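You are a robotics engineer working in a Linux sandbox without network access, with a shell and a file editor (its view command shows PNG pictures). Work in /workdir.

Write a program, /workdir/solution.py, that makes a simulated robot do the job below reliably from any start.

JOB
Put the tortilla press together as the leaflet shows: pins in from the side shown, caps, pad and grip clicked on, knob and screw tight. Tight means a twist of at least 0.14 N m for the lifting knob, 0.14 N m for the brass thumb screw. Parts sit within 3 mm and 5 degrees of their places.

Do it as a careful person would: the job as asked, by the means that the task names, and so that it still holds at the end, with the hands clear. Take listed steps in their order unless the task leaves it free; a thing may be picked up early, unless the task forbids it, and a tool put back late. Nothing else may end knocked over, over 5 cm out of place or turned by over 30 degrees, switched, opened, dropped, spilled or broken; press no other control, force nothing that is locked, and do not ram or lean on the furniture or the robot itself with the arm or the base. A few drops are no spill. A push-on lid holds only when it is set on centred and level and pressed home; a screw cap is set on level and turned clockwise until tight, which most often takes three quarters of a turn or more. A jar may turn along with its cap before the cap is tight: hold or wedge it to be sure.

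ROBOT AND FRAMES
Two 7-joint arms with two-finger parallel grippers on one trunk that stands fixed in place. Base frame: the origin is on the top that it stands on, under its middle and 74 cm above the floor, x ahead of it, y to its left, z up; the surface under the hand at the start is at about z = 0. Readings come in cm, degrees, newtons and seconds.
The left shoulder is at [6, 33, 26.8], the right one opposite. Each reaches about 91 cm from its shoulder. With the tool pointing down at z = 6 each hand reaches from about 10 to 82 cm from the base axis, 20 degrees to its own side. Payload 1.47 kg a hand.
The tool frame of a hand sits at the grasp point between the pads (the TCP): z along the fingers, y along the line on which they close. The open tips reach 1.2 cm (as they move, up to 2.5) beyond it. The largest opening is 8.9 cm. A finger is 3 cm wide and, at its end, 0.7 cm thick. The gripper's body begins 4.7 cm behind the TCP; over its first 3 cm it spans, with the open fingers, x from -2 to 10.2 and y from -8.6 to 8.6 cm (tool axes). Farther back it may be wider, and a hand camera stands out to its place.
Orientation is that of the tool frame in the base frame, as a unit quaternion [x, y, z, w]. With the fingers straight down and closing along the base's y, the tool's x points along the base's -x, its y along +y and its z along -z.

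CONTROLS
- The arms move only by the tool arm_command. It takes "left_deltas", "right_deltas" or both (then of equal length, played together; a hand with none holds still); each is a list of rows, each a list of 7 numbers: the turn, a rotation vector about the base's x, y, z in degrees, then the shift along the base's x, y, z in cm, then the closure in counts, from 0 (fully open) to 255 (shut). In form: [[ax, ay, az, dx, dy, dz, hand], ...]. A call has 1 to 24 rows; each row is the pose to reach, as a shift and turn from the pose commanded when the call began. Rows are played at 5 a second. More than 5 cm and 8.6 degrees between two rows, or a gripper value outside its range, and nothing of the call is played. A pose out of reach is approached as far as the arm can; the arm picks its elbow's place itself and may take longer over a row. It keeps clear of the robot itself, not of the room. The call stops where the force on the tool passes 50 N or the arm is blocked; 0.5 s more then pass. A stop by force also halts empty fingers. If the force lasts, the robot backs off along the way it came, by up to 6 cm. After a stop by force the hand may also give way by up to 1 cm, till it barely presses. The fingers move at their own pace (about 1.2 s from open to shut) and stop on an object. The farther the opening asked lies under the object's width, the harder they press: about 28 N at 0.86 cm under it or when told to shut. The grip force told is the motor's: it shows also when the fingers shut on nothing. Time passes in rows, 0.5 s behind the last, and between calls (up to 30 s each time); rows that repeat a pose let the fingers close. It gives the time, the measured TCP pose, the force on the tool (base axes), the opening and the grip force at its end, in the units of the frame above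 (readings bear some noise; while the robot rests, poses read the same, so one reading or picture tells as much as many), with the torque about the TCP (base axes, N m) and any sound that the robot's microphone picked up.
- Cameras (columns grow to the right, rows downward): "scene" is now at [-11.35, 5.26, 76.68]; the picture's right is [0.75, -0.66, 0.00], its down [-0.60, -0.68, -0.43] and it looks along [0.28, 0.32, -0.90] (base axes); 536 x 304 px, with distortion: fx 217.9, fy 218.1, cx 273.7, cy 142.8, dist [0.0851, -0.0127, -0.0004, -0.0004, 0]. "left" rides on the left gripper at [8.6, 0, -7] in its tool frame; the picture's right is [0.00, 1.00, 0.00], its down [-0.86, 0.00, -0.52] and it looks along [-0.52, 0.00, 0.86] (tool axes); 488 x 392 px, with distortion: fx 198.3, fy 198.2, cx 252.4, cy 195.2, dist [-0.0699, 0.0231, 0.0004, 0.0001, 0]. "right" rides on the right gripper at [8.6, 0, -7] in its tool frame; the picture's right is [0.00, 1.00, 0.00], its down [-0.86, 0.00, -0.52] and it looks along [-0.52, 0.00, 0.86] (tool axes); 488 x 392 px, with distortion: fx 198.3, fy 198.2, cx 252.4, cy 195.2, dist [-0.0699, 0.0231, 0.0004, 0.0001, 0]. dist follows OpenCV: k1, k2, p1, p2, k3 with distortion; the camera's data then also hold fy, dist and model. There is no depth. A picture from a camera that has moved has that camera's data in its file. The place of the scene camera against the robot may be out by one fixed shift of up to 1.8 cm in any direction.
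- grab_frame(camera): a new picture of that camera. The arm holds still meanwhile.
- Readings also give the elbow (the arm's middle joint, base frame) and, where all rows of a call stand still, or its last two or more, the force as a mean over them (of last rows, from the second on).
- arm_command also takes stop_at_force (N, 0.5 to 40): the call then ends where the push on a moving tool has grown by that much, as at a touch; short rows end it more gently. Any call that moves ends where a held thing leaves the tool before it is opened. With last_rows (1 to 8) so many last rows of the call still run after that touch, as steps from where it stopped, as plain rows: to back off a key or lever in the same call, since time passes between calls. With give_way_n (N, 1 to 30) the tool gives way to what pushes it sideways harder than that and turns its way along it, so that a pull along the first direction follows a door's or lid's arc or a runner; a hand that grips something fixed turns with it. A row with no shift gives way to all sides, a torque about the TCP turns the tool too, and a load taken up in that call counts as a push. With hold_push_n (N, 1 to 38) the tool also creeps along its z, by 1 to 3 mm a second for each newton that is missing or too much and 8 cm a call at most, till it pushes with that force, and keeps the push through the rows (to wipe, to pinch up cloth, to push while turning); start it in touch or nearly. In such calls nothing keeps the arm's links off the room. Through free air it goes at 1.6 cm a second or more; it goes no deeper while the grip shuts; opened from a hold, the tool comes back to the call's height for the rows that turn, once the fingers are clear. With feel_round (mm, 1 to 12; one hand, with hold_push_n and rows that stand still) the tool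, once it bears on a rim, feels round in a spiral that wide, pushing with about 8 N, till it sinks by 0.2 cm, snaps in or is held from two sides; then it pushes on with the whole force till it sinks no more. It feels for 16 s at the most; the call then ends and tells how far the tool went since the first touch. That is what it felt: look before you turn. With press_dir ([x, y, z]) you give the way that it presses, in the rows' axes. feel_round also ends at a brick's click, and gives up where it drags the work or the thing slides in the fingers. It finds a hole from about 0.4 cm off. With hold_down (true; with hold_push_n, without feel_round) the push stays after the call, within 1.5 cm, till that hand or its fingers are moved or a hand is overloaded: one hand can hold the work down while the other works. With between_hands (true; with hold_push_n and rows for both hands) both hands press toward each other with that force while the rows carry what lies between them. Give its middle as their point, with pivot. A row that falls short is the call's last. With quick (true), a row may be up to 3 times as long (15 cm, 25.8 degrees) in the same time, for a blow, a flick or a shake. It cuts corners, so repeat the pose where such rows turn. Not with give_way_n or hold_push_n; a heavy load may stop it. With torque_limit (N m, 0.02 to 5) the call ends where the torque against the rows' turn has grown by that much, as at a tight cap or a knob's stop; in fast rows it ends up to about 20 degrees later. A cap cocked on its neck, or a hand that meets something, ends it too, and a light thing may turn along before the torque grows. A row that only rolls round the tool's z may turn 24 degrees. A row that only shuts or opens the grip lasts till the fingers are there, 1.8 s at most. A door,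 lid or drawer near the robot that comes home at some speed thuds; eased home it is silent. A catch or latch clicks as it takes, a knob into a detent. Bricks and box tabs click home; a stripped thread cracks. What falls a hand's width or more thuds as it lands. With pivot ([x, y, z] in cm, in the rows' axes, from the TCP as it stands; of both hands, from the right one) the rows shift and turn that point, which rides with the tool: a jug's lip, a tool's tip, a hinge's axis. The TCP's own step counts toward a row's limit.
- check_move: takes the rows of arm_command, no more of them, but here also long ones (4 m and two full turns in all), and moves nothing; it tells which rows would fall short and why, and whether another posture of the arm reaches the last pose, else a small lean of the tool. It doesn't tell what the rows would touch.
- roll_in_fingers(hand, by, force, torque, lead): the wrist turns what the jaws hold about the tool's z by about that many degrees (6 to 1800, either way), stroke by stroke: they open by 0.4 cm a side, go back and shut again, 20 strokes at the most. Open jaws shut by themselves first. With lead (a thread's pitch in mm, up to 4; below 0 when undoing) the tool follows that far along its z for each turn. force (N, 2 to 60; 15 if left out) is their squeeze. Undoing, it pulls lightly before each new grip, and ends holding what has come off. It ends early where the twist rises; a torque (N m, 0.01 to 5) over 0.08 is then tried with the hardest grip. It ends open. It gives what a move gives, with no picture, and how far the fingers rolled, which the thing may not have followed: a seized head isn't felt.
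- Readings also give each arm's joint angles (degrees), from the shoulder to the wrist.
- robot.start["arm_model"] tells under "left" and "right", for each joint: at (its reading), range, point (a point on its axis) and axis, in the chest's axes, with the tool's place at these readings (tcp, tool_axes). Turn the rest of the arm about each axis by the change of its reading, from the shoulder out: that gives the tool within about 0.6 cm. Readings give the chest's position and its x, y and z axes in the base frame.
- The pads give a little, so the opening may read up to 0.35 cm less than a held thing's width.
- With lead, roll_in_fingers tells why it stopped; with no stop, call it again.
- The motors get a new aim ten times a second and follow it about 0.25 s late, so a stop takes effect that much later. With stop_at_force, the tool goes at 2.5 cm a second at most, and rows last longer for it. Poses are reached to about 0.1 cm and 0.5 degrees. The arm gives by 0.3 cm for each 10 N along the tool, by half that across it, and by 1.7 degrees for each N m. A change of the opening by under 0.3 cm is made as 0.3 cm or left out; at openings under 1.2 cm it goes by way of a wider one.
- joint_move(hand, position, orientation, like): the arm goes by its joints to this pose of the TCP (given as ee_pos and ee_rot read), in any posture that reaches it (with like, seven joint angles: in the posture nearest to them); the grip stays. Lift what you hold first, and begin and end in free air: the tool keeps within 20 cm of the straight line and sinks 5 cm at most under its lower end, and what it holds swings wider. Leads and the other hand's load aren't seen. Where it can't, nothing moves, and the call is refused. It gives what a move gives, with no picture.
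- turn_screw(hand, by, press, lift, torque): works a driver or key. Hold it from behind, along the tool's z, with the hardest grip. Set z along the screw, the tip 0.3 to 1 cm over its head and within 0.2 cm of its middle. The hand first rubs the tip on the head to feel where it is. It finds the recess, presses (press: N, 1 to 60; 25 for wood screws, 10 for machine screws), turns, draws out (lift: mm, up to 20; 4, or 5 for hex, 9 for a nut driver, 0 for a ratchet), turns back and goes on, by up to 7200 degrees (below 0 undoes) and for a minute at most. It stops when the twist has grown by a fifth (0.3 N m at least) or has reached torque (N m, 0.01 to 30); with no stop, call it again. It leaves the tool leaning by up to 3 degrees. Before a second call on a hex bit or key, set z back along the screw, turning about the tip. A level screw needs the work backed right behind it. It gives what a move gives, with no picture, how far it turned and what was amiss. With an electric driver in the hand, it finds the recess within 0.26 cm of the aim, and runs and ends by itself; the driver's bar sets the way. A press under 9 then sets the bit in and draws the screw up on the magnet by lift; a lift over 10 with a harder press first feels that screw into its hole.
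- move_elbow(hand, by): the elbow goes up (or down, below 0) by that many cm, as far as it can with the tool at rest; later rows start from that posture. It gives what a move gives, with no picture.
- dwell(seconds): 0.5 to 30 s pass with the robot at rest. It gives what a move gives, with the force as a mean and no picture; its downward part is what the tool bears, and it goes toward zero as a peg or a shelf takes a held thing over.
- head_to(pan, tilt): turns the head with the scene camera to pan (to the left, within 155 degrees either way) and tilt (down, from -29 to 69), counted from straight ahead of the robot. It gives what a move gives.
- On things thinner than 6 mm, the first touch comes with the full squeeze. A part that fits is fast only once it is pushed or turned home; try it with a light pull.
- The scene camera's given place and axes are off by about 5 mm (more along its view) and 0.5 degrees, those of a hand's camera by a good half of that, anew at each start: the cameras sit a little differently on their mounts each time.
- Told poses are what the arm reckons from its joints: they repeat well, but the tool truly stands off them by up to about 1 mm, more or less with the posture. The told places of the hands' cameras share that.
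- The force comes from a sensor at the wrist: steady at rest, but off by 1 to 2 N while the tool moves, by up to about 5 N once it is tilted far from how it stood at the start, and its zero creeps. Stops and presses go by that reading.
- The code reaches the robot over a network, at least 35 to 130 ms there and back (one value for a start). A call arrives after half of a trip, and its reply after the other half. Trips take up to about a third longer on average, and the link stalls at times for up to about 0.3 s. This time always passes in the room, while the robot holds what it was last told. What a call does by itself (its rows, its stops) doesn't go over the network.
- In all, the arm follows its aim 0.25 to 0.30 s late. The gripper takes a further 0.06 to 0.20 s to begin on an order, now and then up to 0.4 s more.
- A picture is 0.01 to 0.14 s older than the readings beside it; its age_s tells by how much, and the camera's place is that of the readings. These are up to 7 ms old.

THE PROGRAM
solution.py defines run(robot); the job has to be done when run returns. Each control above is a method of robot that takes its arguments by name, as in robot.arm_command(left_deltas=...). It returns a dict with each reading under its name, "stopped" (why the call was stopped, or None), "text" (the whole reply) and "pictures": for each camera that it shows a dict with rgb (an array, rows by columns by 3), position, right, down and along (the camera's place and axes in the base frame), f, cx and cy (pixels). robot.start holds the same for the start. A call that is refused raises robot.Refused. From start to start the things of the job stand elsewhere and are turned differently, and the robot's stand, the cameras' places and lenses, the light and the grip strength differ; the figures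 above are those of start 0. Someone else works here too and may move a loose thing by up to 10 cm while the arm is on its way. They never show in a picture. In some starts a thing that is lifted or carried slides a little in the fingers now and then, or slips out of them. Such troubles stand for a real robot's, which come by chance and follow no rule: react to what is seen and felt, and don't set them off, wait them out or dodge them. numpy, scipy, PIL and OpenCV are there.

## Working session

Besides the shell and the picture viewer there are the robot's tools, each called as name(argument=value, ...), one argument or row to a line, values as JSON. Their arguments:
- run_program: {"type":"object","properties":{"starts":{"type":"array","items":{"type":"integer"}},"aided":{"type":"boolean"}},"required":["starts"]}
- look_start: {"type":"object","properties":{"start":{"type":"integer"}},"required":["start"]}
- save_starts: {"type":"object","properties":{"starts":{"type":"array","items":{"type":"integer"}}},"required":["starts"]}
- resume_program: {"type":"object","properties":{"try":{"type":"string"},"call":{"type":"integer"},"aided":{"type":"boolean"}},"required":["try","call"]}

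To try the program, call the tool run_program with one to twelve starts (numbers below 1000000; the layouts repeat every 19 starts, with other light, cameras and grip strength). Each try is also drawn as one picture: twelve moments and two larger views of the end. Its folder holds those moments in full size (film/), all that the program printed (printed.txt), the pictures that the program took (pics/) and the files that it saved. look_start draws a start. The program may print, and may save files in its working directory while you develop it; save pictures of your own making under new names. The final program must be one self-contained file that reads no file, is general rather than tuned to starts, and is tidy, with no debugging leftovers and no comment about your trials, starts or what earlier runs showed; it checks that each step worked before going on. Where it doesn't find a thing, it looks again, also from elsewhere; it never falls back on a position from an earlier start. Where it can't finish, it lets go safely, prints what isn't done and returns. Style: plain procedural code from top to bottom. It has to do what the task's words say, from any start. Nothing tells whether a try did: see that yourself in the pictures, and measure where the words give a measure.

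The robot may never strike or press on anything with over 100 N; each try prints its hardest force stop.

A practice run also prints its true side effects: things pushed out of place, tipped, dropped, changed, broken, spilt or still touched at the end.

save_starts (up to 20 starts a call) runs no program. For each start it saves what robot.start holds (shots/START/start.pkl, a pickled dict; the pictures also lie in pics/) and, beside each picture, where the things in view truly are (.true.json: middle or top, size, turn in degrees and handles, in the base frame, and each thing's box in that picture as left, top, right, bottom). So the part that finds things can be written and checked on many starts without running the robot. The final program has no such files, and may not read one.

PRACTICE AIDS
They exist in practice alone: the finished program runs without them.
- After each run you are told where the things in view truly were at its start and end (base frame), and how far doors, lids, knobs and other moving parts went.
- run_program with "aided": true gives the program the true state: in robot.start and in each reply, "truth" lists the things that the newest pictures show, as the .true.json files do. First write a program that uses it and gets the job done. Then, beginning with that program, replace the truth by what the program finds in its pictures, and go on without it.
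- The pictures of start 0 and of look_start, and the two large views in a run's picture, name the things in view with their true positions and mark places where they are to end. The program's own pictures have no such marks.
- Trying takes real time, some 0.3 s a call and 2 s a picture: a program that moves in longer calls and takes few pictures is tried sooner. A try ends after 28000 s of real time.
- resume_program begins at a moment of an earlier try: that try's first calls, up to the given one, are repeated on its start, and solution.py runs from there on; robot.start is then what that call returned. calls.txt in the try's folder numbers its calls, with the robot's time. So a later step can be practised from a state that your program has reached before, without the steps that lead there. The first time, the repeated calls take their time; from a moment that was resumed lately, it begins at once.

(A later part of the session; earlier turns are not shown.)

```bash
cd /workdir && cat src/i_plan.py src/j_motion.py
```

```text
# ---------------------------------------------------------------- choosing grasps

# The width at which the jaws meet a part, and how far they open to take it.
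WIDTH = {"base": 5.8, "liner": 1.4, "plate": 1.2, "lever": 1.4, "pin": 1.57, "cap": 1.57, "grip": 1.9, "pad": 2.4,
         "knob": 2.75, "screw": 2.45}
OPENING = {kind: width + (1.4 if kind == "cap" else 1.9) for kind, width in WIDTH.items()}
# Round parts: the stretch of the axis that the jaws can hold.
STRETCH = {"pin": (7.3, 9.1), "cap": (0, 1.78), "grip": (2.2, 5.6), "pad": (0, 1.3), "knob": (1.6, 2.7), "screw": (1.5, 2.62)}
# Grasps that leave a round part free to go on: the tool's slants to the axis, how near to the part's origin
# the fingers come, and how far they reach past the axis.
FITTING = {"pin": ((90,), (7.6,), (0.9, 0.6, 0.4)), "cap": ((90,), (1.28,), (0.55, 0.4)), "grip": ((90, 75, 105), (2.45,), (0.8, 0.5)),
           "pad": ((0, 15, 30, 45), (0.3, 0.5), (1.5, 1.1, 0.7)),
           "knob": ((0, 15, 30, 45, 60), (1.2, 1.6, 2.0), (1.5, 1.1, 0.7)),
           "screw": ((0, 15, 30, 45, 60), (1.2, 1.6, 2.0), (1.5, 1.1, 0.7))}
# Other parts: the lowest points of the finger tips, the best side for the camera, and the leans allowed.
HANDLES = {"base": ([(0, 9.9, 1.3), (0, -9.9, 1.3)], 90, (0, -15, 15)),
           "liner": ([(9.3, 0, 0.5)], -90, (0, -15, 15, -30, 30)), "plate": ([(0, 3.0, 0.9)], 90, (0, -10, 10, -20, 20)),
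           "lever": ([(0, 7.0, 2.8)], -90, (0, -10, 10, -20, 20))}
# From how far away a part goes to its seat, along its own z.
LEAD_IN = {"liner": 1.2, "plate": 2.7, "lever": 2.8, "pin": 7.7, "cap": 1.7, "grip": 7.9, "pad": 1.6, "knob": 1.8, "screw": 1.7}
THREADED = ("knob", "screw")
FIRST_TURN = flat(0, 0, -40)
HOVER = 13.0
FAILED = []   # hands and tool frames that the robot could not get to
BUSY = ["left"]   # the hand that is not parked


def round_grasps(kind, slants, lows, beyonds):
    """Tool frames in a round part's axes, with what speaks against each."""
    tools, costs, tip = [], [], tip_reach(WIDTH[kind])
    stretch = np.outer(np.linspace(*STRETCH[kind], 30), Z)
    length = np.ptp(STRETCH[kind])
    for slant, low, beyond, side in itertools.product(slants, lows, beyonds, (1, -1)):
        s, c = np.sin(np.radians(slant)), np.cos(np.radians(slant))
        axes = axes_about((-s, 0, -c), (side * c, 0, -side * s))
        T = frame(np.array([1.5 * abs(c) - beyond, 0, low + 1.5 * s]) - axes[:, 2] * tip, axes)
        local = at(inverse(T), stretch)
        held = length * np.mean((abs(local[:, 0]) < 1.5) & (local[:, 2] < tip - 0.2))
        if held > 0.42:
            blind = side < 0 and kind in ("pin", "cap", "grip")
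            askew = kind in THREADED and (slant, beyond) != (0, 1.5)
            tools.append(T)
            costs.append(4 * max(0, 1 - held / min(length, 2.5)) + abs(1.5 - beyond) + 3 * blind + 1.5 * askew)
    return np.array(tools), np.array(costs) - min(costs)


def tip_at(point, yaw, lean, opening):
    """The tool frame in which the lowest edge of the finger tips is as high as a point, and their middle over it."""
    return pointing_down(point + Z * 1.5 * abs(np.sin(np.radians(lean))), yaw, lean) @ frame(-Z * tip_reach(opening))


def grasps(kind, fitting):
    if kind in HANDLES:
        points, yaw, leans = HANDLES[kind]
        choices, blind = list(itertools.product(points, (0, 180), leans)), 2.0 if fitting and kind != "liner" else 0.2
        return (np.array([tip_at(point, yaw + turned, lean, WIDTH[kind]) for point, turned, lean in choices]),
                np.array([blind * turned / 180 for _, turned, _ in choices]))
    if fitting:
        return round_grasps(kind, *FITTING[kind])
    first, last = STRETCH[kind]
    slants = (75, 90, 105) if kind in ("pin", "grip") else range(0, 181, 15)
    return round_grasps(kind, slants, np.arange(first - 2.85, last - 0.4, 0.3), (0.4, 0.7, 1.1, 1.5, 1.9, 2.3))


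def spins(name, T):
    """All the frames that put a part in the same place."""
    if kind_of(name) in HANDLES:
        return T[None]
    level = frame(T[:3, 3], axes_about(T[:3, 2], Z if abs(T[2, 2]) < 0.9 else X))
    return np.array([level @ flat(0, 0, spin) for spin in range(0, 360, 10)])


def raised(T, height):
    T = np.array(T)
    T[..., 2, 3] = np.maximum(T[..., 2, 3], height)
    return T


def strain(hand, tools, openings, maps, limit=2000):
    """What speaks against each of some tool frames: infinite where the hand would touch something or can't get there."""
    exact, narrow, padded, strange = maps
    lean, roll = np.degrees(np.arccos(np.clip(-tools[:, 2, 2], -1, 1))), abs(tools[:, 2, 1])
    cost = np.where((lean < 67) & (roll < 0.52), (lean / 30) ** 2 + (roll / 0.3) ** 2 + 0.4 * (hand not in BUSY), np.inf)
    for failed_hand, T in FAILED:
        if failed_hand == hand:
            near = ramp(np.linalg.norm(tools[:, :2, 3] - T[:2, 3], axis=1), 6, 2)
            cost += near * (1.5 + 7 * ramp(abs(tools[:, :3, :3] - T[:3, :3]).max(axis=(1, 2)), 0.6, 0.1))
    live = np.flatnonzero(np.isfinite(cost))
    fingers = spread(tools[live], np.vstack([finger_points(opening) for opening in openings]))
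    clear = headroom(fingers, exact)
    live, fingers, clear = live[clear > 0.08], fingers[clear > 0.08], clear[clear > 0.08]
    body = spread(tools[live], body_points(max(openings)))
    above, beside = headroom(body, padded), np.minimum(room_from_robot(hand, body), room_from_robot(hand, fingers))
    extra = 2 * ramp(clear, 0.3, 0.08) + 1.2 * (headroom(fingers, narrow) < 0) + 0.4 * (headroom(fingers, padded) < 0)
    extra += ramp(above, 2.5, 0.6) + 2 * ramp(beside, 2.5, 0)
    extra += 8 * (strange[cells(fingers)] * (fingers[..., 2] < 3)).mean(axis=1) + 4 * (strange[cells(body)] * ramp(body[..., 2], 14, 4)).max(axis=1)
    cost[live] += np.where((above > 0.6) & (beside > 0), extra, np.inf)
    total, live = np.full(len(tools), np.inf), live[np.argsort(cost[live])[:limit]]
    live = live[np.isfinite(cost[live])]
    if len(live):
        q, reached = postures(hand, np.concatenate([tools[live], raised(tools[live], HOVER)]))
        awkward = 1.5 * ramp(q[:, 3], 170, 178) + 5 * ramp(q[:, 3], 70, 30) + abs(q[:, 2]) / 15
        awkward += ramp(abs(q[:, 6]), 140, 171) + abs(q[:, 6]) / 500
        total[live] = cost[live] + np.where(reached, awkward, np.inf).reshape(2, -1).max(axis=0)
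    return total


def placing_strain(name, hand, goals, tools, fitting):
    """What speaks against bringing a part to each goal with each grasp, as a table of grasps by goals."""
    kind, maps = kind_of(name), obstacles(name, *family(name))
    stages = [np.eye(4)]
    if fitting and kind in THREADED:
        stages += [FIRST_TURN]
    if fitting and kind in ("pin", "cap", "grip"):
        stages += [frame(Z * back) for back in np.arange(LEAD_IN[kind], 0, -2.7)]
    costs = [strain(hand, ((goals @ stage)[None] @ tools[:, None]).reshape(-1, 4, 4), (WIDTH[kind], WIDTH[kind] + 1.2)[:1 if count else 2], maps)
             for count, stage in enumerate(stages)]
    return np.max(costs, axis=0).reshape(len(tools), len(goals))


def taking_strain(name, hand, starts, tools):
    """What speaks against taking a part at each start with each grasp, as a table of grasps by starts."""
    openings = WIDTH[kind_of(name)], OPENING[kind_of(name)]
    return strain(hand, (starts[None] @ tools[:, None]).reshape(-1, 4, 4), openings, obstacles(name), 6000).reshape(len(tools), len(starts))


def best_way(name, start, goals, fitting, extra=0.0, hands=HANDS):
    """The hand, grasp, start frame and goal frame that bring a part from its start to one of some goals, or None."""
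    starts, ways = spins(name, start), []
    tools, costs = grasps(kind_of(name), fitting)
    for hand in hands if len(goals) else ():
        taking = taking_strain(name, hand, starts, tools)
        usable = np.flatnonzero(np.isfinite(taking.min(axis=1)))
        if len(usable):
            placing = placing_strain(name, hand, goals, tools[usable], fitting) + extra
            total = costs[usable] + taking[usable].min(axis=1) + placing.min(axis=1)
            best = total.argmin()
            ways.append({"cost": total[best], "hand": hand, "grasp": tools[usable[best]], "fitting": fitting,
                         "start": starts[taking[usable[best]].argmin()], "goal": goals[placing[best].argmin()]})
    return cheapest(ways)


def cheapest(ways):
    return min((way for way in ways if way and np.isfinite(way["cost"])), key=lambda way: way["cost"], default=None)


def way_to_seat(name, start):
    return best_way(name, start, spins(name, seat_of(name)), True)


def seat_is_open(name):
    """Whether either hand could bring a part to its seat."""
    goals, tools = spins(name, seat_of(name)), grasps(kind_of(name), True)[0]
    return any(np.isfinite(placing_strain(name, hand, goals, tools, True).min()) for hand in HANDS)


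def free_spots(name, count):
    """Points of the bare table with room to set a part down, the handiest first."""
    radius = np.linalg.norm((CORNERS[kind_of(name)] - MIDDLE[kind_of(name)])[:, :2 if kind_of(name) in HANDLES else 3], axis=1).max()
    free = ROOM["bare"] & ~footprint(all_but(name), 0.5) & (GRID[..., 1] > WORLD["board"][1, 3] - 18)
    spare = cv2.distanceTransform(free.astype(np.uint8), cv2.DIST_L2, 5) * CELL - radius
    left, right, trunk = (np.linalg.norm(GRID - centre[:2], axis=-1) for centre in (SHOULDER["left"], SHOULDER["right"], np.zeros(2)))
    handy = np.minimum(spare, 6) - 0.5 * np.maximum(28 - np.minimum(left, right), 0) - 0.5 * np.maximum(20 - trunk, 0)
    handy -= 0.1 * np.maximum(np.maximum(left, right) - 66, 0) + 0.5 * np.maximum(GRID[..., 0] - 43, 0)
    handy[spare < (0.0 if radius > 6 else 1.5)] = -np.inf
    spots = []
    while len(spots) < count and np.isfinite(handy.max()):
        spots.append(GRID[np.unravel_index(handy.argmax(), handy.shape)])
        handy[np.linalg.norm(GRID - spots[-1], axis=-1) < 7] = -np.inf
    return spots


def releases(name, spot, tilts, drops=(0.0,)):
    """Frames in which a part may be let go over a spot, with what speaks against each. The first tilt is the best."""
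    frames, costs = [], []
    for tilt, drop, yaw in itertools.product(tilts, drops, range(0, 360, 30)):
        for spin in (0,) if kind_of(name) in HANDLES else (0, 180):
            frames.append(resting(name, spot, yaw, tilt, drop) @ flat(0, 0, spin))
            costs.append(3 * drop + abs(tilt - tilts[0]) / 10)
    return np.array(frames), np.array(costs)


def way_by_table(name, start):
    """A way to a place on the table from which the part gets to its seat more easily, or None.

    A part that lies the wrong way up is turned by about a quarter at a time."""
    kind, rest, ways = kind_of(name), rest_of(name, start), []
    options = [((rest,), (0.0,))] if rest in {"pad": (0,), "cap": (90,)}.get(kind, (0, 57, 69, 85.5, 90)) else []
    if rest == 180 or kind == "cap" and rest == 0:
        options.append(((90, 105) if rest else (90, 75, 60), (0.0, 0.4, 0.8, 1.2)))
    elif kind == "pad" and rest == 90:
        options.append(((0, 15, 30), (0.0, 0.4, 0.8)))
    elif kind in THREADED and rest:
        options.append(((0,) if kind == "knob" else (57,), (0.0,)))
    for spot, (tilts, drops), hand in itertools.product(free_spots(name, 8), options, HANDS):
        if sum(way["hand"] == hand for way in ways) < 3:
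            goals, extra = releases(name, spot, tilts, drops)
            way = best_way(name, start, goals, False, extra, (hand,))
            onward = way and (way_to_seat(name, way["goal"]) if len(drops) == 1 else {"cost": 6.0})
            ways += [{**way, "cost": way["cost"] + onward["cost"] + 3}] if onward else []
    return cheapest(ways)


def slidable(name, goals):
    """For each of some frames, whether a thing can be slid there over the bare table."""
    others = all_but(name, *family(name))
    taken = ~ROOM["bare"] | footprint(others, 1.0 if name == "base" else 0.5)
    if name == "base":
        taken |= footprint({other: T for other, T in others.items() if kind_of(other) in RESTS and other not in BEARER}, 3.0)
    outline = np.vstack([at(inverse(WORLD[name]) @ WORLD[part], CORNERS[kind_of(part)][::2]) for part in [name] + family(name)])
    before, after = at(WORLD[name], outline), spread(goals, outline)
    return np.all([taken[cells(before + (after - before) * share)].sum(axis=1) <= taken[cells(before)].sum() * (1 - share)
                   for share in (0.5, 0.75, 1.0)], axis=0)


def cramping(bases):
    """For each of some frames of the base, how much room the hands lack for the work that is left."""
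    points = [(0, 14, 0), (-5, -2.2, 0), (5, -2.2, 0)]
    for end, y in (("back", HINGE_Y), ("front", -HINGE_Y)):
        needs = ((-4.8,), (6.5, 8.0) * (end + " cap" not in DONE), (-12.4, -10.5, -8.5, -6.5) * (BEARER.get(end + " pin") != "base"))
        points += [(x, y, 0) for need in needs for x in need]
    points = spread(bases, np.array(points))
    tall = cv2.distanceTransform((heights(all_but("base", *family("base"))) < 2.5).astype(np.uint8), cv2.DIST_L2, 5) * CELL
    pedestal = np.min([np.linalg.norm((points - SHOULDER[hand])[..., :2], axis=-1) for hand in HANDS], axis=0)
    lacks = [19 - pedestal, 13 - np.linalg.norm(points, axis=-1), ROOM["sheets"][cells(points + 4 * X)] / 3, 3 * (3.8 - tall[cells(points[:, 1:])])]
    return sum(np.maximum(lack.max(axis=1), 0) for lack in lacks)


def roomier_places(yaws, gain):
    """The best few frames that the base can be slid to for more room, with what speaks against each."""
    base, moves = WORLD["base"], np.array(list(itertools.product(range(-12, 13), range(-12, 13), yaws)))
    places = np.array([shifted(base, (dx, dy, 0)) @ flat(0, 0, yaw) for dx, dy, yaw in moves])
    costs = cramping(places) + 0.2 * np.hypot(*moves[:, :2].T) + 0.1 * abs(moves[:, :2] @ base[:2, 0]) + 0.05 * abs(moves[:, 2])
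    usable = np.flatnonzero(slidable("base", places) & (costs < cramping(base[None])[0] - gain))
    best = usable[np.argsort(costs[usable])[:16]]
    return places[best], costs[best]


def handier_places(name):
    """Frames that a loose part can be slid to and then be taken from, with what speaks against each."""
    places = np.array([shifted(WORLD[name], turn(Z, way) @ X * 5.5) for way in range(0, 360, 20)])
    places, tools = places[slidable(name, places)], grasps(kind_of(name), False)[0][::1 if name in HANDLES else 5]
    return places, np.array([min(taking_strain(name, hand, spins(name, place), tools).min() for hand in HANDS) for place in places])


def way_to_shove(name, places, costs):
    """The hand and the tool's frames at start and end with which the shut fingers shove a thing to one of some places, or None."""
    things, ways = [name] + family(name), []
    own, middle = heights({thing: WORLD[thing] for thing in things}), at(WORLD[name], MIDDLE[kind_of(name)] * (name not in ("liner", "plate")))
    stances = np.array([tip_at(np.r_[middle[:2], 1.4 if name == "base" else 0.15], yaw, lean, 0)
                        for yaw in range(0, 360, 30) for lean in (0, 15, 30, 45, -15, -30)])
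    fingers, backs = spread(stances, finger_points(0)), np.arange(17, -1, -0.25)
    for place, cost in zip(places, costs):
        shift, starts = (place - WORLD[name])[:3, 3], stances.copy()
        touching = np.array([headroom(fingers - unit(shift) * back, own) < 0 for back in backs])
        starts[:, :3, 3] -= np.outer(backs[touching.argmax(axis=0)] + 1.0, unit(shift))
        ends = shifted(starts, shift + 0.8 * unit(shift))
        for hand in HANDS if np.isfinite(cost) else ():
            total = np.max([strain(hand, starts, (0,), obstacles())] +
                           [strain(hand, tools, (0,), obstacles(*things)) for tools in ((starts + ends) / 2, ends)], axis=0)
            ways.append({"cost": cost + total.min(), "hand": hand, "start": starts[total.argmin()], "end": ends[total.argmin()]})
    return cheapest(ways)


# ---------------------------------------------------------------- moving the arms

NOW = {}    # the robot, its latest readings, and how many snaps it has heard
CLOSURE = {"left": 0, "right": 0}
LOAD = {}   # the part that is held: name, hand, the way planned, and its frame in the tool's axes as taken and as last seen
LOST = {}   # the things to be looked for, each with its last frame
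INSPECTED = set()   # the loose parts that have been seen from close by
PARK = {"left": pointing_down((26, 77, 38), 70), "right": pointing_down((26, -38, 36), 0)}


class Trouble(Exception):
    """A step did not go as it should."""


def tool(hand):
    return frame(NOW[hand + "_ee_pos"], Rotation.from_quat(NOW[hand + "_ee_rot"]).as_matrix())


def gap(hand):
    return NOW[hand + "_finger_gap"]


def joints_of(hand):
    return np.array(NOW[hand + "_joint angles"], float)


def load_frame():
    return tool(LOAD["hand"]) @ LOAD["frame"]


def forget(name):
    """Notes that a thing has to be looked for again."""
    if LOAD.get("name") == name:
        LOST[name] = load_frame()
        LOAD.clear()
    else:
        LOST[name] = WORLD[name]
    INSPECTED.discard(name)
    if name not in ("base", "board"):
        WORLD.pop(name, None)
        BEARER.pop(name, None)


def lose(name, why):
    forget(name)
    raise Trouble("the %s %s" % (name, why))


def call(control, **arguments):
    """Runs one of the robot's controls and notes its readings. Tells why it stopped or was refused, if it was."""
    try:
        NOW.update(getattr(NOW["robot"], control)(**arguments))
    except NOW["robot"].Refused as refusal:
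        return str(refusal)
    NOW["snaps"] += any(line.startswith("heard") and "snap" in line for line in NOW["text"].splitlines())
    if LOAD and gap(LOAD["hand"]) < WIDTH[kind_of(LOAD["name"])] / 2:
        lose(LOAD["name"], "has slipped out of the fingers")
    return NOW["stopped"]


def play(hand, frames, **options):
    """Moves the tool through some frames, five a second."""
    here = tool(hand)
    for first in range(0, len(frames), 20):
        batch = frames[first:first + 20]
        rows = [[*map(float, rotation_between(here, T)), *map(float, T[:3, 3] - here[:3, 3]), CLOSURE[hand]] for T in batch]
        stopped, here = call("arm_command", **{hand + "_deltas": rows}, **options), batch[-1]
        if stopped:
            return stopped
    return None


def move(hand, goal, step=3.0, **options):
    """Moves the tool in a straight line."""
    here = tool(hand)
    shift, turning = goal[:3, 3] - here[:3, 3], rotation_between(here, goal)
    count = max(1, int(np.ceil(max(np.linalg.norm(shift) / step, np.linalg.norm(turning) / 7))))
    frames = [frame(here[:3, 3] + shift * k / count, turn(turning, np.linalg.norm(turning) * k / count) @ here[:3, :3]) for k in range(1, count + 1)]
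    return play(hand, frames + frames[-1:], **options)


def apart(A, B):
    """How far two frames differ, with six degrees counted as a centimetre."""
    return float(max(np.linalg.norm(A[:3, 3] - B[:3, 3]), np.linalg.norm(rotation_between(A, B)) / 6))


def hand_points(hand):
    """Points all over a hand and what it holds, in the tool's axes."""
    held = [at(LOAD["frame"], joined(shape_of(LOAD["name"]))["points"][::3])] if LOAD else []
    return np.vstack([finger_points(gap(hand)), body_points(gap(hand)), *held])


def lifted(hand, T, vector):
    """A tool frame moved upwards, and aside in the plane of the pads if the robot's pedestals are in its way up."""
    across, shifts = unit(np.cross(T[:3, 1], Z)), np.arange(-4, 4.1, 0.5)
    tools = np.array([shifted(T, vector * [1, 1, 0] + across * shift + Z * rise) for shift in shifts for rise in (1.5, 4, 7)])
    room = room_from_robot(hand, spread(tools, hand_points(hand))).reshape(len(shifts), -1).min(axis=1)
    return shifted(T, vector + across * shifts[(np.minimum(room, 0.7) - 0.3 * abs(shifts)).argmax()])


def backed(hand, T, distance):
    """A tool frame drawn back upwards, in the plane of the pads."""
    up = unit(Z - T[:3, 1] * T[2, 1])
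    return lifted(hand, T, unit(2 * up - T[:3, 2]) * distance)


def give_up(hand, goal):
    FAILED.append((hand, goal))
    raise Trouble("the %s hand did not get to %s" % (hand, np.round(goal[:3, 3])))


def settle(hand, goal):
    """Goes to a frame nearby and trims what is left over."""
    for _ in range(3):
        if apart(tool(hand), goal) < 0.08 or move(hand, goal, 1.5):
            break
    if apart(tool(hand), goal) > 0.4:
        give_up(hand, goal)


def push(hand, goal, limit, step=0.3):
    """Moves straight towards a frame till something pushes back. Tells how far short of it the tool ends."""
    left = np.inf
    for _ in range(4):
        stopped = move(hand, goal, step, stop_at_force=limit)
        before, left = left, np.linalg.norm(goal[:3, 3] - tool(hand)[:3, 3])
        if not stopped or left < 0.15 or before - left < 0.12:
            break
    if not stopped and left > 0.6:
        FAILED.append((hand, goal))
    return left


def set_gap(hand, opening):
    closure = round(float(np.clip(255 * (1 - opening / OPEN_GAP), 0, 255)))
    if closure != CLOSURE[hand] or abs(gap(hand) - opening) > 0.3:
        CLOSURE[hand] = closure
        play(hand, [tool(hand)])


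def swing(hand, goal):
    """Moves an arm by its joints, into the posture with the elbow up."""
    return call("joint_move", hand=hand, position=goal[:3, 3].tolist(), like=postures(hand, goal[None])[0][0].tolist(),
                orientation=Rotation.from_matrix(goal[:3, :3]).as_quat().tolist())


def route(hand, goal):
    """Closely spaced frames along a low, clear way from above the tool to above a goal."""
    here, share = tool(hand), np.linspace(0, 1, 121)
    path = chain(hand, joints_of(hand) + np.outer(share, postures(hand, raised(goal, HOVER)[None])[0][0] - joints_of(hand)))[0]
    path[0], path[-1] = here, goal
    ends = path[[0, -1], :3, 3] - SHOULDER[hand] * [1, 1, 0]
    bearing, radius, level = (np.interp(share, (0, 1), values) for values in
                              (np.arctan2(ends[:, 1], ends[:, 0]), np.linalg.norm(ends[:, :2], axis=1), ends[:, 2]))
    points, (_, _, padded, strange) = hand_points(hand), obstacles()
    top, ways = np.maximum(np.maximum(padded + 1.3, 6.3), strange * (6.3 if LOAD else 12.5)), []
    for bulge in (0, -3, 3, -7, 7, -12, 12):
        out = np.clip(radius + bulge * np.sin(np.pi * share), min(21, radius.min()), max(66, radius.max()))
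        path[:, :3, 3] = SHOULDER[hand] * [1, 1, 0] + np.c_[out * np.cos(bearing), out * np.sin(bearing), 0 * out]
        cloud = spread(path, points)
        need, along = -headroom(cloud, top), np.r_[0, np.linalg.norm(np.diff(cloud, axis=0), axis=-1).max(axis=1).cumsum()]
        path[:, 2, 3] = np.maximum((need - 0.6 * abs(along - along[:, None])).max(axis=1), level)
        squeeze = ramp(room_from_robot(hand, spread(path, points)), 2.5, -2).sum()
        ways.append((path[:, 2, 3].max() + path[:, 2, 3].mean() + 0.15 * abs(bulge) + squeeze, path.copy()))
    return min(ways, key=lambda way: way[0])[1]


def glide(hand, goal):
    """Lifts the tool, takes it across, and lowers it to a goal in free air."""
    if not LOAD and abs(joints_of(hand)[2] - postures(hand, raised(tool(hand), 18)[None])[0][0, 2]) > 25:
        move(hand, raised(tool(hand), 18))
        swing(hand, tool(hand))
    path = route(hand, goal)
    rows = [path[0]]
    for T, ahead in zip(path, path[1:]):
        if np.linalg.norm(ahead[:3, 3] - rows[-1][:3, 3]) > 4 or np.linalg.norm(rotation_between(rows[-1], ahead)) > 7.8:
            rows.append(T)
    stopped = apart(tool(hand), path[0]) > 0.3 and move(hand, path[0])
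    stopped = stopped or play(hand, rows[1:] + [path[-1]] * 2)
    if apart(tool(hand), path[-1]) > 1 and not (stopped and "force" in stopped):
        stopped = move(hand, raised(tool(hand), 17)) or swing(hand, raised(path[-1], 17))
    if stopped or apart(tool(hand), goal) > 0.3 and move(hand, goal) or apart(tool(hand), goal) > 1:
        give_up(hand, goal)


def travel(hand, goal):
    """Takes a hand to a goal, with the other one parked out of its way."""
    if hand not in BUSY:
        glide(OTHER[hand], PARK[OTHER[hand]])
        BUSY[0] = hand
    glide(hand, goal)


def look(hand):
    picture = NOW["robot"].grab_frame(camera=hand)["pictures"][hand]
    loads = [(shape_of(LOAD["name"]), load_frame())] if LOAD else []
    return make_view(picture, hand, tool(hand), gap(hand), robot_shapes({arm: joints_of(arm) for arm in HANDS}, hand), loads)
```

```bash
cd /workdir && cat src/k_watch.py src/l_steps.py
```

```text
# ---------------------------------------------------------------- keeping track of the parts

SURVEY = {"right": ((30, -14), (19, -5), (30, 12)), "left": ((27, 78), (30, 57), (30, 35))}
SURE = {"base": 1.0, "board": 1.2, "liner": 1.2, "plate": 1.1, "lever": 1.05}   # marks that a search must reach; for other parts less will do


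def survey(count):
    """Pictures of the whole table; each count has other viewpoints. The first also tell how the cameras sit."""
    views = []
    for hand, spots in SURVEY.items():
        for (x, y), opening in zip(spots, (OPEN_GAP, 5.0, 2.0)):
            travel(hand, pointing_down((x + 5 * (count % 3), y, 34), 10 + 25 * (count % 3) * np.sign(y), -15))
            set_gap(hand, opening)
            views.append(look(hand))
        if count == 0:
            MOUNT[hand] = fit_mount(views[-3:])[0]
    return views


def views_of(point, distance):
    """Pictures of a point's surroundings from three sides."""
    yaws = np.arange(0, 360, 30)
    tools = np.array([pointing_down((*point[:2], 0), yaw, lean) @ frame((2, 0, -distance)) for yaw in yaws for lean in (-10, 10, -30)])
    costs = {hand: strain(hand, tools, (gap(hand),), obstacles()) for hand in ([LOAD["hand"]] if LOAD else HANDS)}
    hand, views = min(costs, key=lambda hand: np.sort(costs[hand])[:12].clip(0, 30).sum()), []
    while len(views) < 3 and np.isfinite(costs[hand].min()):
        best = costs[hand].argmin()
        costs[hand][abs(wrap(np.repeat(yaws, 3) - yaws[best // 3])) < 50] = np.inf
        travel(hand, tools[best])
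        views.append(look(hand))
    return views


def hinge_viewpoint(hand, T, end):
    """The tool frame near a given one that shows most of a hinge and of the base's rim past the fingers and their load."""
    shifts = np.array(list(itertools.product(range(-18, 19, 3), range(-18, 19, 3), (4, 8))))
    tools, maps = np.array([shifted(T, shift) for shift in shifts]), obstacles()
    lugs = [(x, end * y, z) for x in (-LUG_X, LUG_X) for y, z in ((8.4, 3.0), (HINGE_Y, 4.8), (10.8, 3.6), (11.4, 3.3))]
    spots = spread(inverse(tools), at(WORLD["base"], [*lugs, *ring((0, 0, 2.5), Z, 7.8)["points"][::30]])).reshape(-1, 3)
    local, hiding = at(inverse(MOUNT[hand]), spots), finger_shapes(gap(hand)) + (placed(shape_of(LOAD["name"]), LOAD["frame"]) if LOAD else [])
    shown = (abs(local[:, :2]) < local[:, 2:] * [1.05, 0.85]).all(axis=1) & ~hidden_by(hiding, MOUNT[hand][:3, 3], spots)
    worth = (shown / np.linalg.norm(local, axis=1)).reshape(len(tools), -1).mean(axis=1)
    points = spread(tools, hand_points(hand))
    clear = np.minimum(headroom(points, maps[2]), room_from_robot(hand, points)) > 0.8
    costs = np.minimum(strain(hand, tools, (gap(hand),), maps), 50) + 100 * ~clear + 0.05 * np.linalg.norm(shifts, axis=1)
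    return tools[(costs - 300 * worth).argmin()]


def spot(name, views, near=None):
    """Searches some views for a lost thing, and notes where it is if they show it."""
    others = all_but(name, *family(name))
    if kind_of(name) not in ("base", "board"):
        colour = COLOUR[kind_of(name)]
        alike = {"white": ("white", "metal"), "metal": ("white", "metal")}.get(colour, (colour,))
        others = {other: T for other, T in others.items() if near is None and other != "board" or COLOUR[kind_of(other)] in alike}
    allowed = (GRID[..., 0] > -5) & (ROOM["sheets"] < 8) & ~footprint(others, 0.6)
    if near is not None:
        allowed &= np.linalg.norm(GRID - near[:2], axis=-1) < 16
    elif name != "board" and "board" in WORLD:
        allowed &= GRID[..., 1] > WORLD["board"][1, 3] - 38
    mark, T = search(name, views, allowed) if views else (0, None)
    if mark > SURE.get(name, 0.85):
        last = LOST.pop(name)
        put(name, T @ END_FOR_END if name == "grip" and T[:3, 2] @ last[:3, 2] < 0 else T)
    if name == "board" and name in WORLD and not family(name) and not DONE:
        for part, place in CRADLES.items():
            WORLD[part], BEARER[part] = WORLD[name] @ place, name


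def find(name):
    """Looks for a thing on its seat if it was last about there, else round that place, then all over the table."""
    if LOST[name] is not None:
        point = middle_of(name, LOST[name])
        views, bearer = views_of(point, 21), SEATS.get(name, (None,))[0]
        near = bearer in WORLD and np.linalg.norm(point - middle_of(name, seat_of(name))) < LEAD_IN[kind_of(name)]
        if near and NOW["troubles"] % 4 != 3 and on_seat(name, views):
            BEARER[name] = bearer
            del LOST[name]
        else:
            spot(name, views, point)
    if name in LOST and not LOAD:
        views, NOW["surveys"] = survey(NOW["surveys"]), NOW["surveys"] + 1
        for thing in list(LOST):
            spot(thing, views)
        if not LOST:
            map_room(views)
    if name in LOST:
        if LOAD:
            LOAD["misses"] = np.inf
        raise Trouble("the %s can't be found" % name)


def inspect(name):
    """Looks at a loose round part from close by, to tell how it lies."""
    point = middle_of(name, WORLD[name])
    forget(name)
    spot(name, views_of(point, 12), point)
    if name in LOST:
        find(name)
    if np.linalg.norm(middle_of(name, WORLD[name]) - point) < 3:
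        INSPECTED.add(name)


def refit(name, views, freedom=IN_PLACE, pivot=None, starts=NEARBY, enough=0.72):
    """Fits a thing that should be about where it was last seen. Tells whether it is."""
    mark, share, T = 0.0, 0.0, None
    for start in starts:
        if share < enough:
            fitted, met = fit_thing(name, WORLD[name] @ start, views, freedom, pivot)
            colour = 0.35 if name == "base" else min(colour_match(name, fitted, views), 0.4)
            mark, share, T = max((mark, share, T), (met + colour, met, fitted), key=lambda found: found[0])
    found = share > 0.35 and mark > 0.76 - 0.02 * min(NOW["troubles"], 6)
    if found:
        put(name, T)
    return found


def standing_out(name):
    """How far a round part stands out from its seat, along its z."""
    return at(inverse(seat_of(name)), middle_of(name, WORLD[name]))[2] - MIDDLE[kind_of(name)][2]


def on_seat(name, views):
    """Looks for a part on its seat or, if it is round, on the last of its way there. Tells whether it is there."""
    kind, before = kind_of(name), WORLD.get(name)
    put(name, seat_of(name))
    if kind in HANDLES:
        found = refit(name, views, IN_PLACE * [1, 1, 2, 6, 3, 3])
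    else:
        backs = [frame(Z * back) for back in np.arange(0, LEAD_IN[kind] - 0.55, 0.8 if LEAD_IN[kind] > 2 else 0.5)]
        found = refit(name, views, ON_AXIS, WORLD[name] @ frame(MIDDLE[kind]), backs, 1.0)
        found = found and -0.45 < standing_out(name) < ENTRY[kind][0] + 0.7
    if not found and before is None:
        del WORLD[name]
    return found


def check_loose(name, views):
    """Makes sure where a part lies that is about to be taken."""
    kind, T = kind_of(name), WORLD[name]
    if BEARER.get(name) == "board":
        if len(views) == 1 and not refit("board", views, ON_FLOOR):
            lose("board", "has been moved")
        T = WORLD["board"] @ CRADLES[name] if len(views) == 1 else T
        freedom = IN_PLACE * [1, 1, 0.1, 0.3, 0.3, 1.5] * (2 if kind == "lever" else 1)
    else:
        freedom = ON_FLOOR * ([1, 1, 3, 8, 8, 1] if kind in ("liner", "plate", "lever") else 1)
    T = fit_thing(name, T, views, freedom)[0]
    if judged(name, T, views[-1:], freedom / 100, NARROW[-1:])[0] < 0.6:
        lose(name, "is not where it was")
    put(name, T)


def check_bearer(name, views):
    """Makes sure where a part's seat is: first by the whole press, then by the seat's bearer, which may have some play."""
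    for other in SEATS:
        if other in DONE:
            put(other, seat_of(other))
    bearer, before = SEATS[name][0], WORLD["base"]
    pivot = frame(seat_of(name)[:3, 3], before[:3, :3])
    if not refit("base", views, IN_PLACE, pivot):
        lose("base", "has been moved")
    steady = apart(before, WORLD["base"]) < 0.7
    if bearer == "base":
        hinge = WORLD["base"] @ frame(Y * HINGE_Y)
        starts = [hinge @ flat(0, 0, yaw) @ frame(-Y * HINGE_Y) for yaw in ((0, 1.5, -1.5) if "plate" in DONE else (0,))]
        fits = [fit_thing("base", T, views, IN_PLACE / 2, pivot, NARROW, whole=False) for T in starts + [before] * steady]
        put("base", fits[np.argmax([share + 0.03 * (count == len(starts)) for count, (_, share) in enumerate(fits)])][0])
    else:
        if steady:
            put("base", before)
        hinge = WORLD["base"] @ frame((0, HINGE_Y if bearer == "plate" else -HINGE_Y, HINGE_Z))
        refit(bearer, views, HINGED, hinge, [flat(0, 0, yaw) for yaw in (0, 2, -2)])


def check_load(views):
    """Makes sure how the held part sits in the fingers: as it was taken, unless it has clearly slid down."""
    name, hand = LOAD["name"], LOAD["hand"]
    down = unit(-tool(hand)[2, :3] * [1, 0, 1])
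    pivot = frame(Z * (tip_reach(gap(hand)) - 0.7), np.column_stack([np.cross(Y, down), Y, down]))
    squashed = np.diag([1, min(1, gap(hand) / 2.12) if name == "grip" else 1, 1, 1])
    fits = [fit(shape_of(name), shifted(squashed @ LOAD["taken"], down * drop), views, SLID if drop else AS_TAKEN, pivot, NARROW, held=True)
            for drop in (0, 0.3, 0.6, 0.9, 1.2)]
    T, share = max(fits[1:], key=lambda found: found[1])
    if share < fits[0][1] + (0.22 if kind_of(name) in ("pin", "screw") else 0.13):
        T, share = fits[0]
    if share < 0.48 - 0.03 * NOW["troubles"]:
        LOAD["misses"] = np.inf
        raise Trouble("the %s has turned in the fingers" % name)
    T = inverse(squashed) @ T
    LOAD["frame"] = frame(T[:3, 3], Rotation.from_matrix(T[:3, :3]).as_matrix())
    for view in views:
        view["loads"] = [(shape_of(name), view["tool"] @ LOAD["frame"])]
    if NOW["troubles"] < 8 and ends_match(name, load_frame(), views[-1:]) < -0.25:
        LOAD["misses"] = np.inf
        raise Trouble("the %s is held the wrong way round" % name)



# ---------------------------------------------------------------- taking and placing

# How far from its seat a part has entered, the force that ends its way in, and the sideways offsets to try if it misses.
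ACROSS = [(0, 0), (0.2, 0), (-0.2, 0), (0, 0.2), (0, -0.2)]
ALONG_HINGE = [(x, 0) for x in (0, 0.12, -0.12, 0.25, -0.25, 0.4, -0.4)]
ENTRY = {"liner": (0.0, 3, [(0, 0)]), "plate": (1.3, 3, ALONG_HINGE), "lever": (1.3, 3, ALONG_HINGE),
         "pin": (6.3, 6, [(0, 0), (0.35, 0), (-0.35, 0), (0.7, 0), (0, 0.3), (0, -0.3)]), "cap": (0.1, 6, [(0, 0)]),
         "grip": (5.9, 10, [(0, 0), (0.3, 0), (-0.3, 0), (0, 0.25), (0, -0.25)]),
         "pad": (0.2, 4, ACROSS), "knob": (0.55, 4, ACROSS), "screw": (0.85, 4, [(0, 0)])}


def let_go(hand, opening):
    """Opens the fingers and draws them back."""
    if LOAD:
        WORLD[LOAD["name"]] = load_frame()
        LOAD.clear()
    set_gap(hand, opening)
    move(hand, backed(hand, tool(hand), 3.0), 1.0)


def close_at(hand, goal, name):
    """Lowers the open fingers round a part and shuts them on it."""
    kind = kind_of(name)
    settle(hand, backed(hand, goal, 2.5))
    if push(hand, goal, 6, 0.5) <= 0.27:
        settle(hand, goal)
        set_gap(hand, 0)
    if abs(gap(hand) - WIDTH[kind]) > 0.38:
        why = "did not close on" if CLOSURE[hand] == 255 else "met something on their way to"
        FAILED.append((hand, goal))
        let_go(hand, OPENING[kind])
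        if name not in BEARER:
            forget(name)
        raise Trouble("the fingers %s the %s" % (why, name))


def grasp(name, way):
    """Goes to a loose part, looks where it is now, and shuts the fingers on it. Gives its frame in the tool's axes."""
    hand, start, views = way["hand"], way["start"], []
    travel(hand, lifted(hand, start @ way["grasp"], 8 * Z))
    set_gap(hand, OPENING[kind_of(name)])
    for _ in range(2):
        if views:
            move(hand, backed(hand, start @ way["grasp"], 2.5))
        views.append(look(hand))
        check_loose(name, views)
        T = WORLD[name]
        start = T if kind_of(name) in HANDLES else frame(T[:3, 3], axes_about(T[:3, 2], start[:3, 0]))
        if apart(start, way["start"]) > 1.5:
            raise Trouble("the %s lies otherwise than it seemed" % name)
    close_at(hand, start @ way["grasp"], name)
    held = inverse(tool(hand)) @ start
    centred = inverse(way["grasp"])
    held[:3, :3] = Rotation.align_vectors([Y], [held[:3, :3] @ centred[1, :3]])[0].as_matrix() @ held[:3, :3]
    held[1, 3] -= at(held, way["grasp"][:3, 3])[1]
    return held


def shove(name, places, costs):
    """Shoves a thing over the table to one of some places with the shut fingers. Tells whether there was a way to."""
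    way = way_to_shove(name, places, costs)
    if way:
        hand, start, heavy = way["hand"], way["start"], name == "base"
        travel(hand, lifted(hand, start, 8 * Z))
        set_gap(hand, 0)
        if push(hand, lifted(hand, start, 1.5 * Z), 3, 0.25) > 0.7 or push(hand, shifted(start, -0.4 * Z), 3, 0.25) > 0.7:
            move(hand, backed(hand, tool(hand), 4.0), 1.0)
            give_up(hand, start)
        rise = Z * (tool(hand)[2, 3] + 0.12 - start[2, 3])
        move(hand, shifted(start, rise))
        if push(hand, shifted(way["end"], rise), 32 if heavy else 9) > 2.5:
            FAILED.append((hand, start))
        shift = tool(hand)[:3, 3] - start[:3, 3] - rise
        move(hand, shifted(tool(hand), -0.8 * unit(shift)))
        move(hand, backed(hand, tool(hand), 4.0), 1.0)
        put(name, shifted(WORLD[name], shift - 0.8 * unit(shift)))
        forget(name)
    return bool(way)


def make_room(gain=1.5):
    """Slides the base to where the hands have more room, if there is such a place: by its lugs while it is light."""
    places, costs = roomier_places((0, -8, 8, -16, 16), gain)
    way = best_way("base", WORLD["base"], places, False, costs)
    if ("plate" in BEARER or not way) and shove("base", *roomier_places((0,), gain)) or not way:
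        return
    hand, held = way["hand"], grasp("base", way)
    goal = way["goal"] @ inverse(held)
    move(hand, shifted(goal, Z * (tool(hand)[2, 3] - goal[2, 3])), 0.5)
    set_gap(hand, OPENING["base"])
    put("base", tool(hand) @ held)
    move(hand, shifted(tool(hand), 6 * Z))
    forget("base")


def fetch(name):
    """Takes a part in a way that gets it to its seat, or at least nearer to that."""
    if not seat_is_open(name):
        make_room(0.0)
        raise Trouble("there is no room to fit the %s" % name)
    way = way_to_seat(name, WORLD[name])
    if not way or way["cost"] > 8:
        way = cheapest([way, way_by_table(name, WORLD[name])])
    if (not way or way["cost"] > 21) and name not in BEARER and shove(name, *handier_places(name)):
        return
    if not way:
        lose(name, "can't be taken")
    hand, held = way["hand"], grasp(name, way)
    del WORLD[name]
    LOAD.update(name=name, hand=hand, way=way, taken=held, frame=held, misses=0, lay=tool(hand) @ held, cradled=BEARER.pop(name, None))
    if push(hand, lifted(hand, tool(hand), 1.5 * Z), 10, 0.5) > 0.5:
        move(hand, LOAD["lay"] @ inverse(held), 0.5)
        let_go(hand, OPENING[kind_of(name)])
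        raise Trouble("the %s is stuck" % name)


def set_down():
    """Puts the held part on the table: where that was planned, else at the handiest free spot, else where it lay."""
    name, hand, way, grasped = LOAD["name"], LOAD["hand"], LOAD["way"], inverse(LOAD["taken"])
    goal = way["goal"]
    if way["fitting"] or LOAD["misses"]:
        choices = [(LOAD["lay"][None], np.array([50.0 if LOAD["cradled"] else 0.0]))]
        choices += [releases(name, point, (rest_of(name, way["start"]),), (0.0, 0.5)) for point in free_spots(name, 6)]
        goals, costs = map(np.concatenate, zip(*choices))
        costs += placing_strain(name, hand, goals, grasped[None], False)[0] + 0.03 * np.linalg.norm(goals[:, :3, 3] - tool(hand)[:3, 3], axis=1)
        goal = goals[costs.argmin()]
    travel(hand, lifted(hand, goal @ grasped, 4.5 * Z))
    push(hand, goal @ grasped, 4, 0.3)
    let_go(hand, OPENING[kind_of(name)])
    forget(name)


def line_up(name):
    """Carries the held part to the start of its way in. Gives its frame on the seat."""
    hand, lead_in, views = LOAD["hand"], frame(Z * LEAD_IN[kind_of(name)]), []
    goals = spins(name, seat_of(name))
    costs = placing_strain(name, hand, goals, inverse(LOAD["frame"])[None], True)[0]
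    if not np.isfinite(costs.min()):
        LOAD["misses"] = np.inf
        raise Trouble("the %s can't be fitted as it is held" % name)
    spin = inverse(seat_of(name)) @ goals[costs.argmin()]
    planned = start = goals[costs.argmin()] @ lead_in @ inverse(LOAD["frame"])
    if name in ("plate", "lever"):
        travel(hand, hinge_viewpoint(hand, planned, 1 if name == "plate" else -1))
        views.append(look(hand))
    travel(hand, shifted(planned, 3.5 * Z))
    for lowered in (False, True):
        if lowered and push(hand, start, 6, 0.5) > 0.5:
            move(hand, shifted(start, 3.5 * Z))
            raise Trouble("something is in the way of the %s" % name)
        views.append(look(hand))
        if not lowered:
            check_load(views)
        check_bearer(name, views)
        start = seat_of(name) @ spin @ lead_in @ inverse(LOAD["frame"])
        if apart(start, planned) > 1.2:
            raise Trouble("the %s or its seat has shifted" % name)
    return seat_of(name) @ spin


def deliver(name):
    """Brings the held part onto its seat and lets go of it."""
    kind, hand = kind_of(name), LOAD["hand"]
    goal, (entry, limit, offsets) = line_up(name), ENTRY[kind]

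    def pose(back, offset=(0, 0)):
        level = axes_about(goal[:3, 2], Z if abs(goal[2, 2]) < 0.9 else goal[:3, 0])
        return shifted(goal, level @ [*offset, back]) @ inverse(LOAD["frame"])

    for offset in offsets:
        settle(hand, pose(LEAD_IN[kind], offset))
        if push(hand, pose(entry, offset), limit, 0.15) < (0.3 if len(offsets) > 1 else 0.7):
            break
        move(hand, pose(LEAD_IN[kind], offset), 0.5)
    else:
        if name == "grip" and LOAD["misses"] and not LOAD["cradled"]:
            LOAD.update({key: LOAD[key] @ END_FOR_END for key in ("taken", "frame", "lay")}, misses=np.inf)
        raise Trouble("the %s does not go in" % name)
    if kind in ("plate", "lever", "pin", "grip"):
        home = pose(0.35 if kind == "grip" else -0.1, offset if kind in HANDLES else (0, 0))
        if push(hand, home, limit + (kind != "pin") * 2, 0.2 if kind in HANDLES else 0.4) > {"pin": 4.5, "lever": 0.6}.get(kind, 0.7):
            move(hand, pose(LEAD_IN[kind]), 0.5)
            DONE.discard({"back pin": "plate", "front pin": "lever"}.get(name))
            raise Trouble("the %s stops short of its seat" % name)
    if kind in THREADED:
        move(hand, shifted(load_frame() @ FIRST_TURN @ inverse(LOAD["frame"]), -0.08 * Z))
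    let_go(hand, WIDTH[kind] + 1.2)
    WORLD[name], BEARER[name] = WORLD[name] if kind in THREADED else seat_of(name), SEATS[name][0]
```

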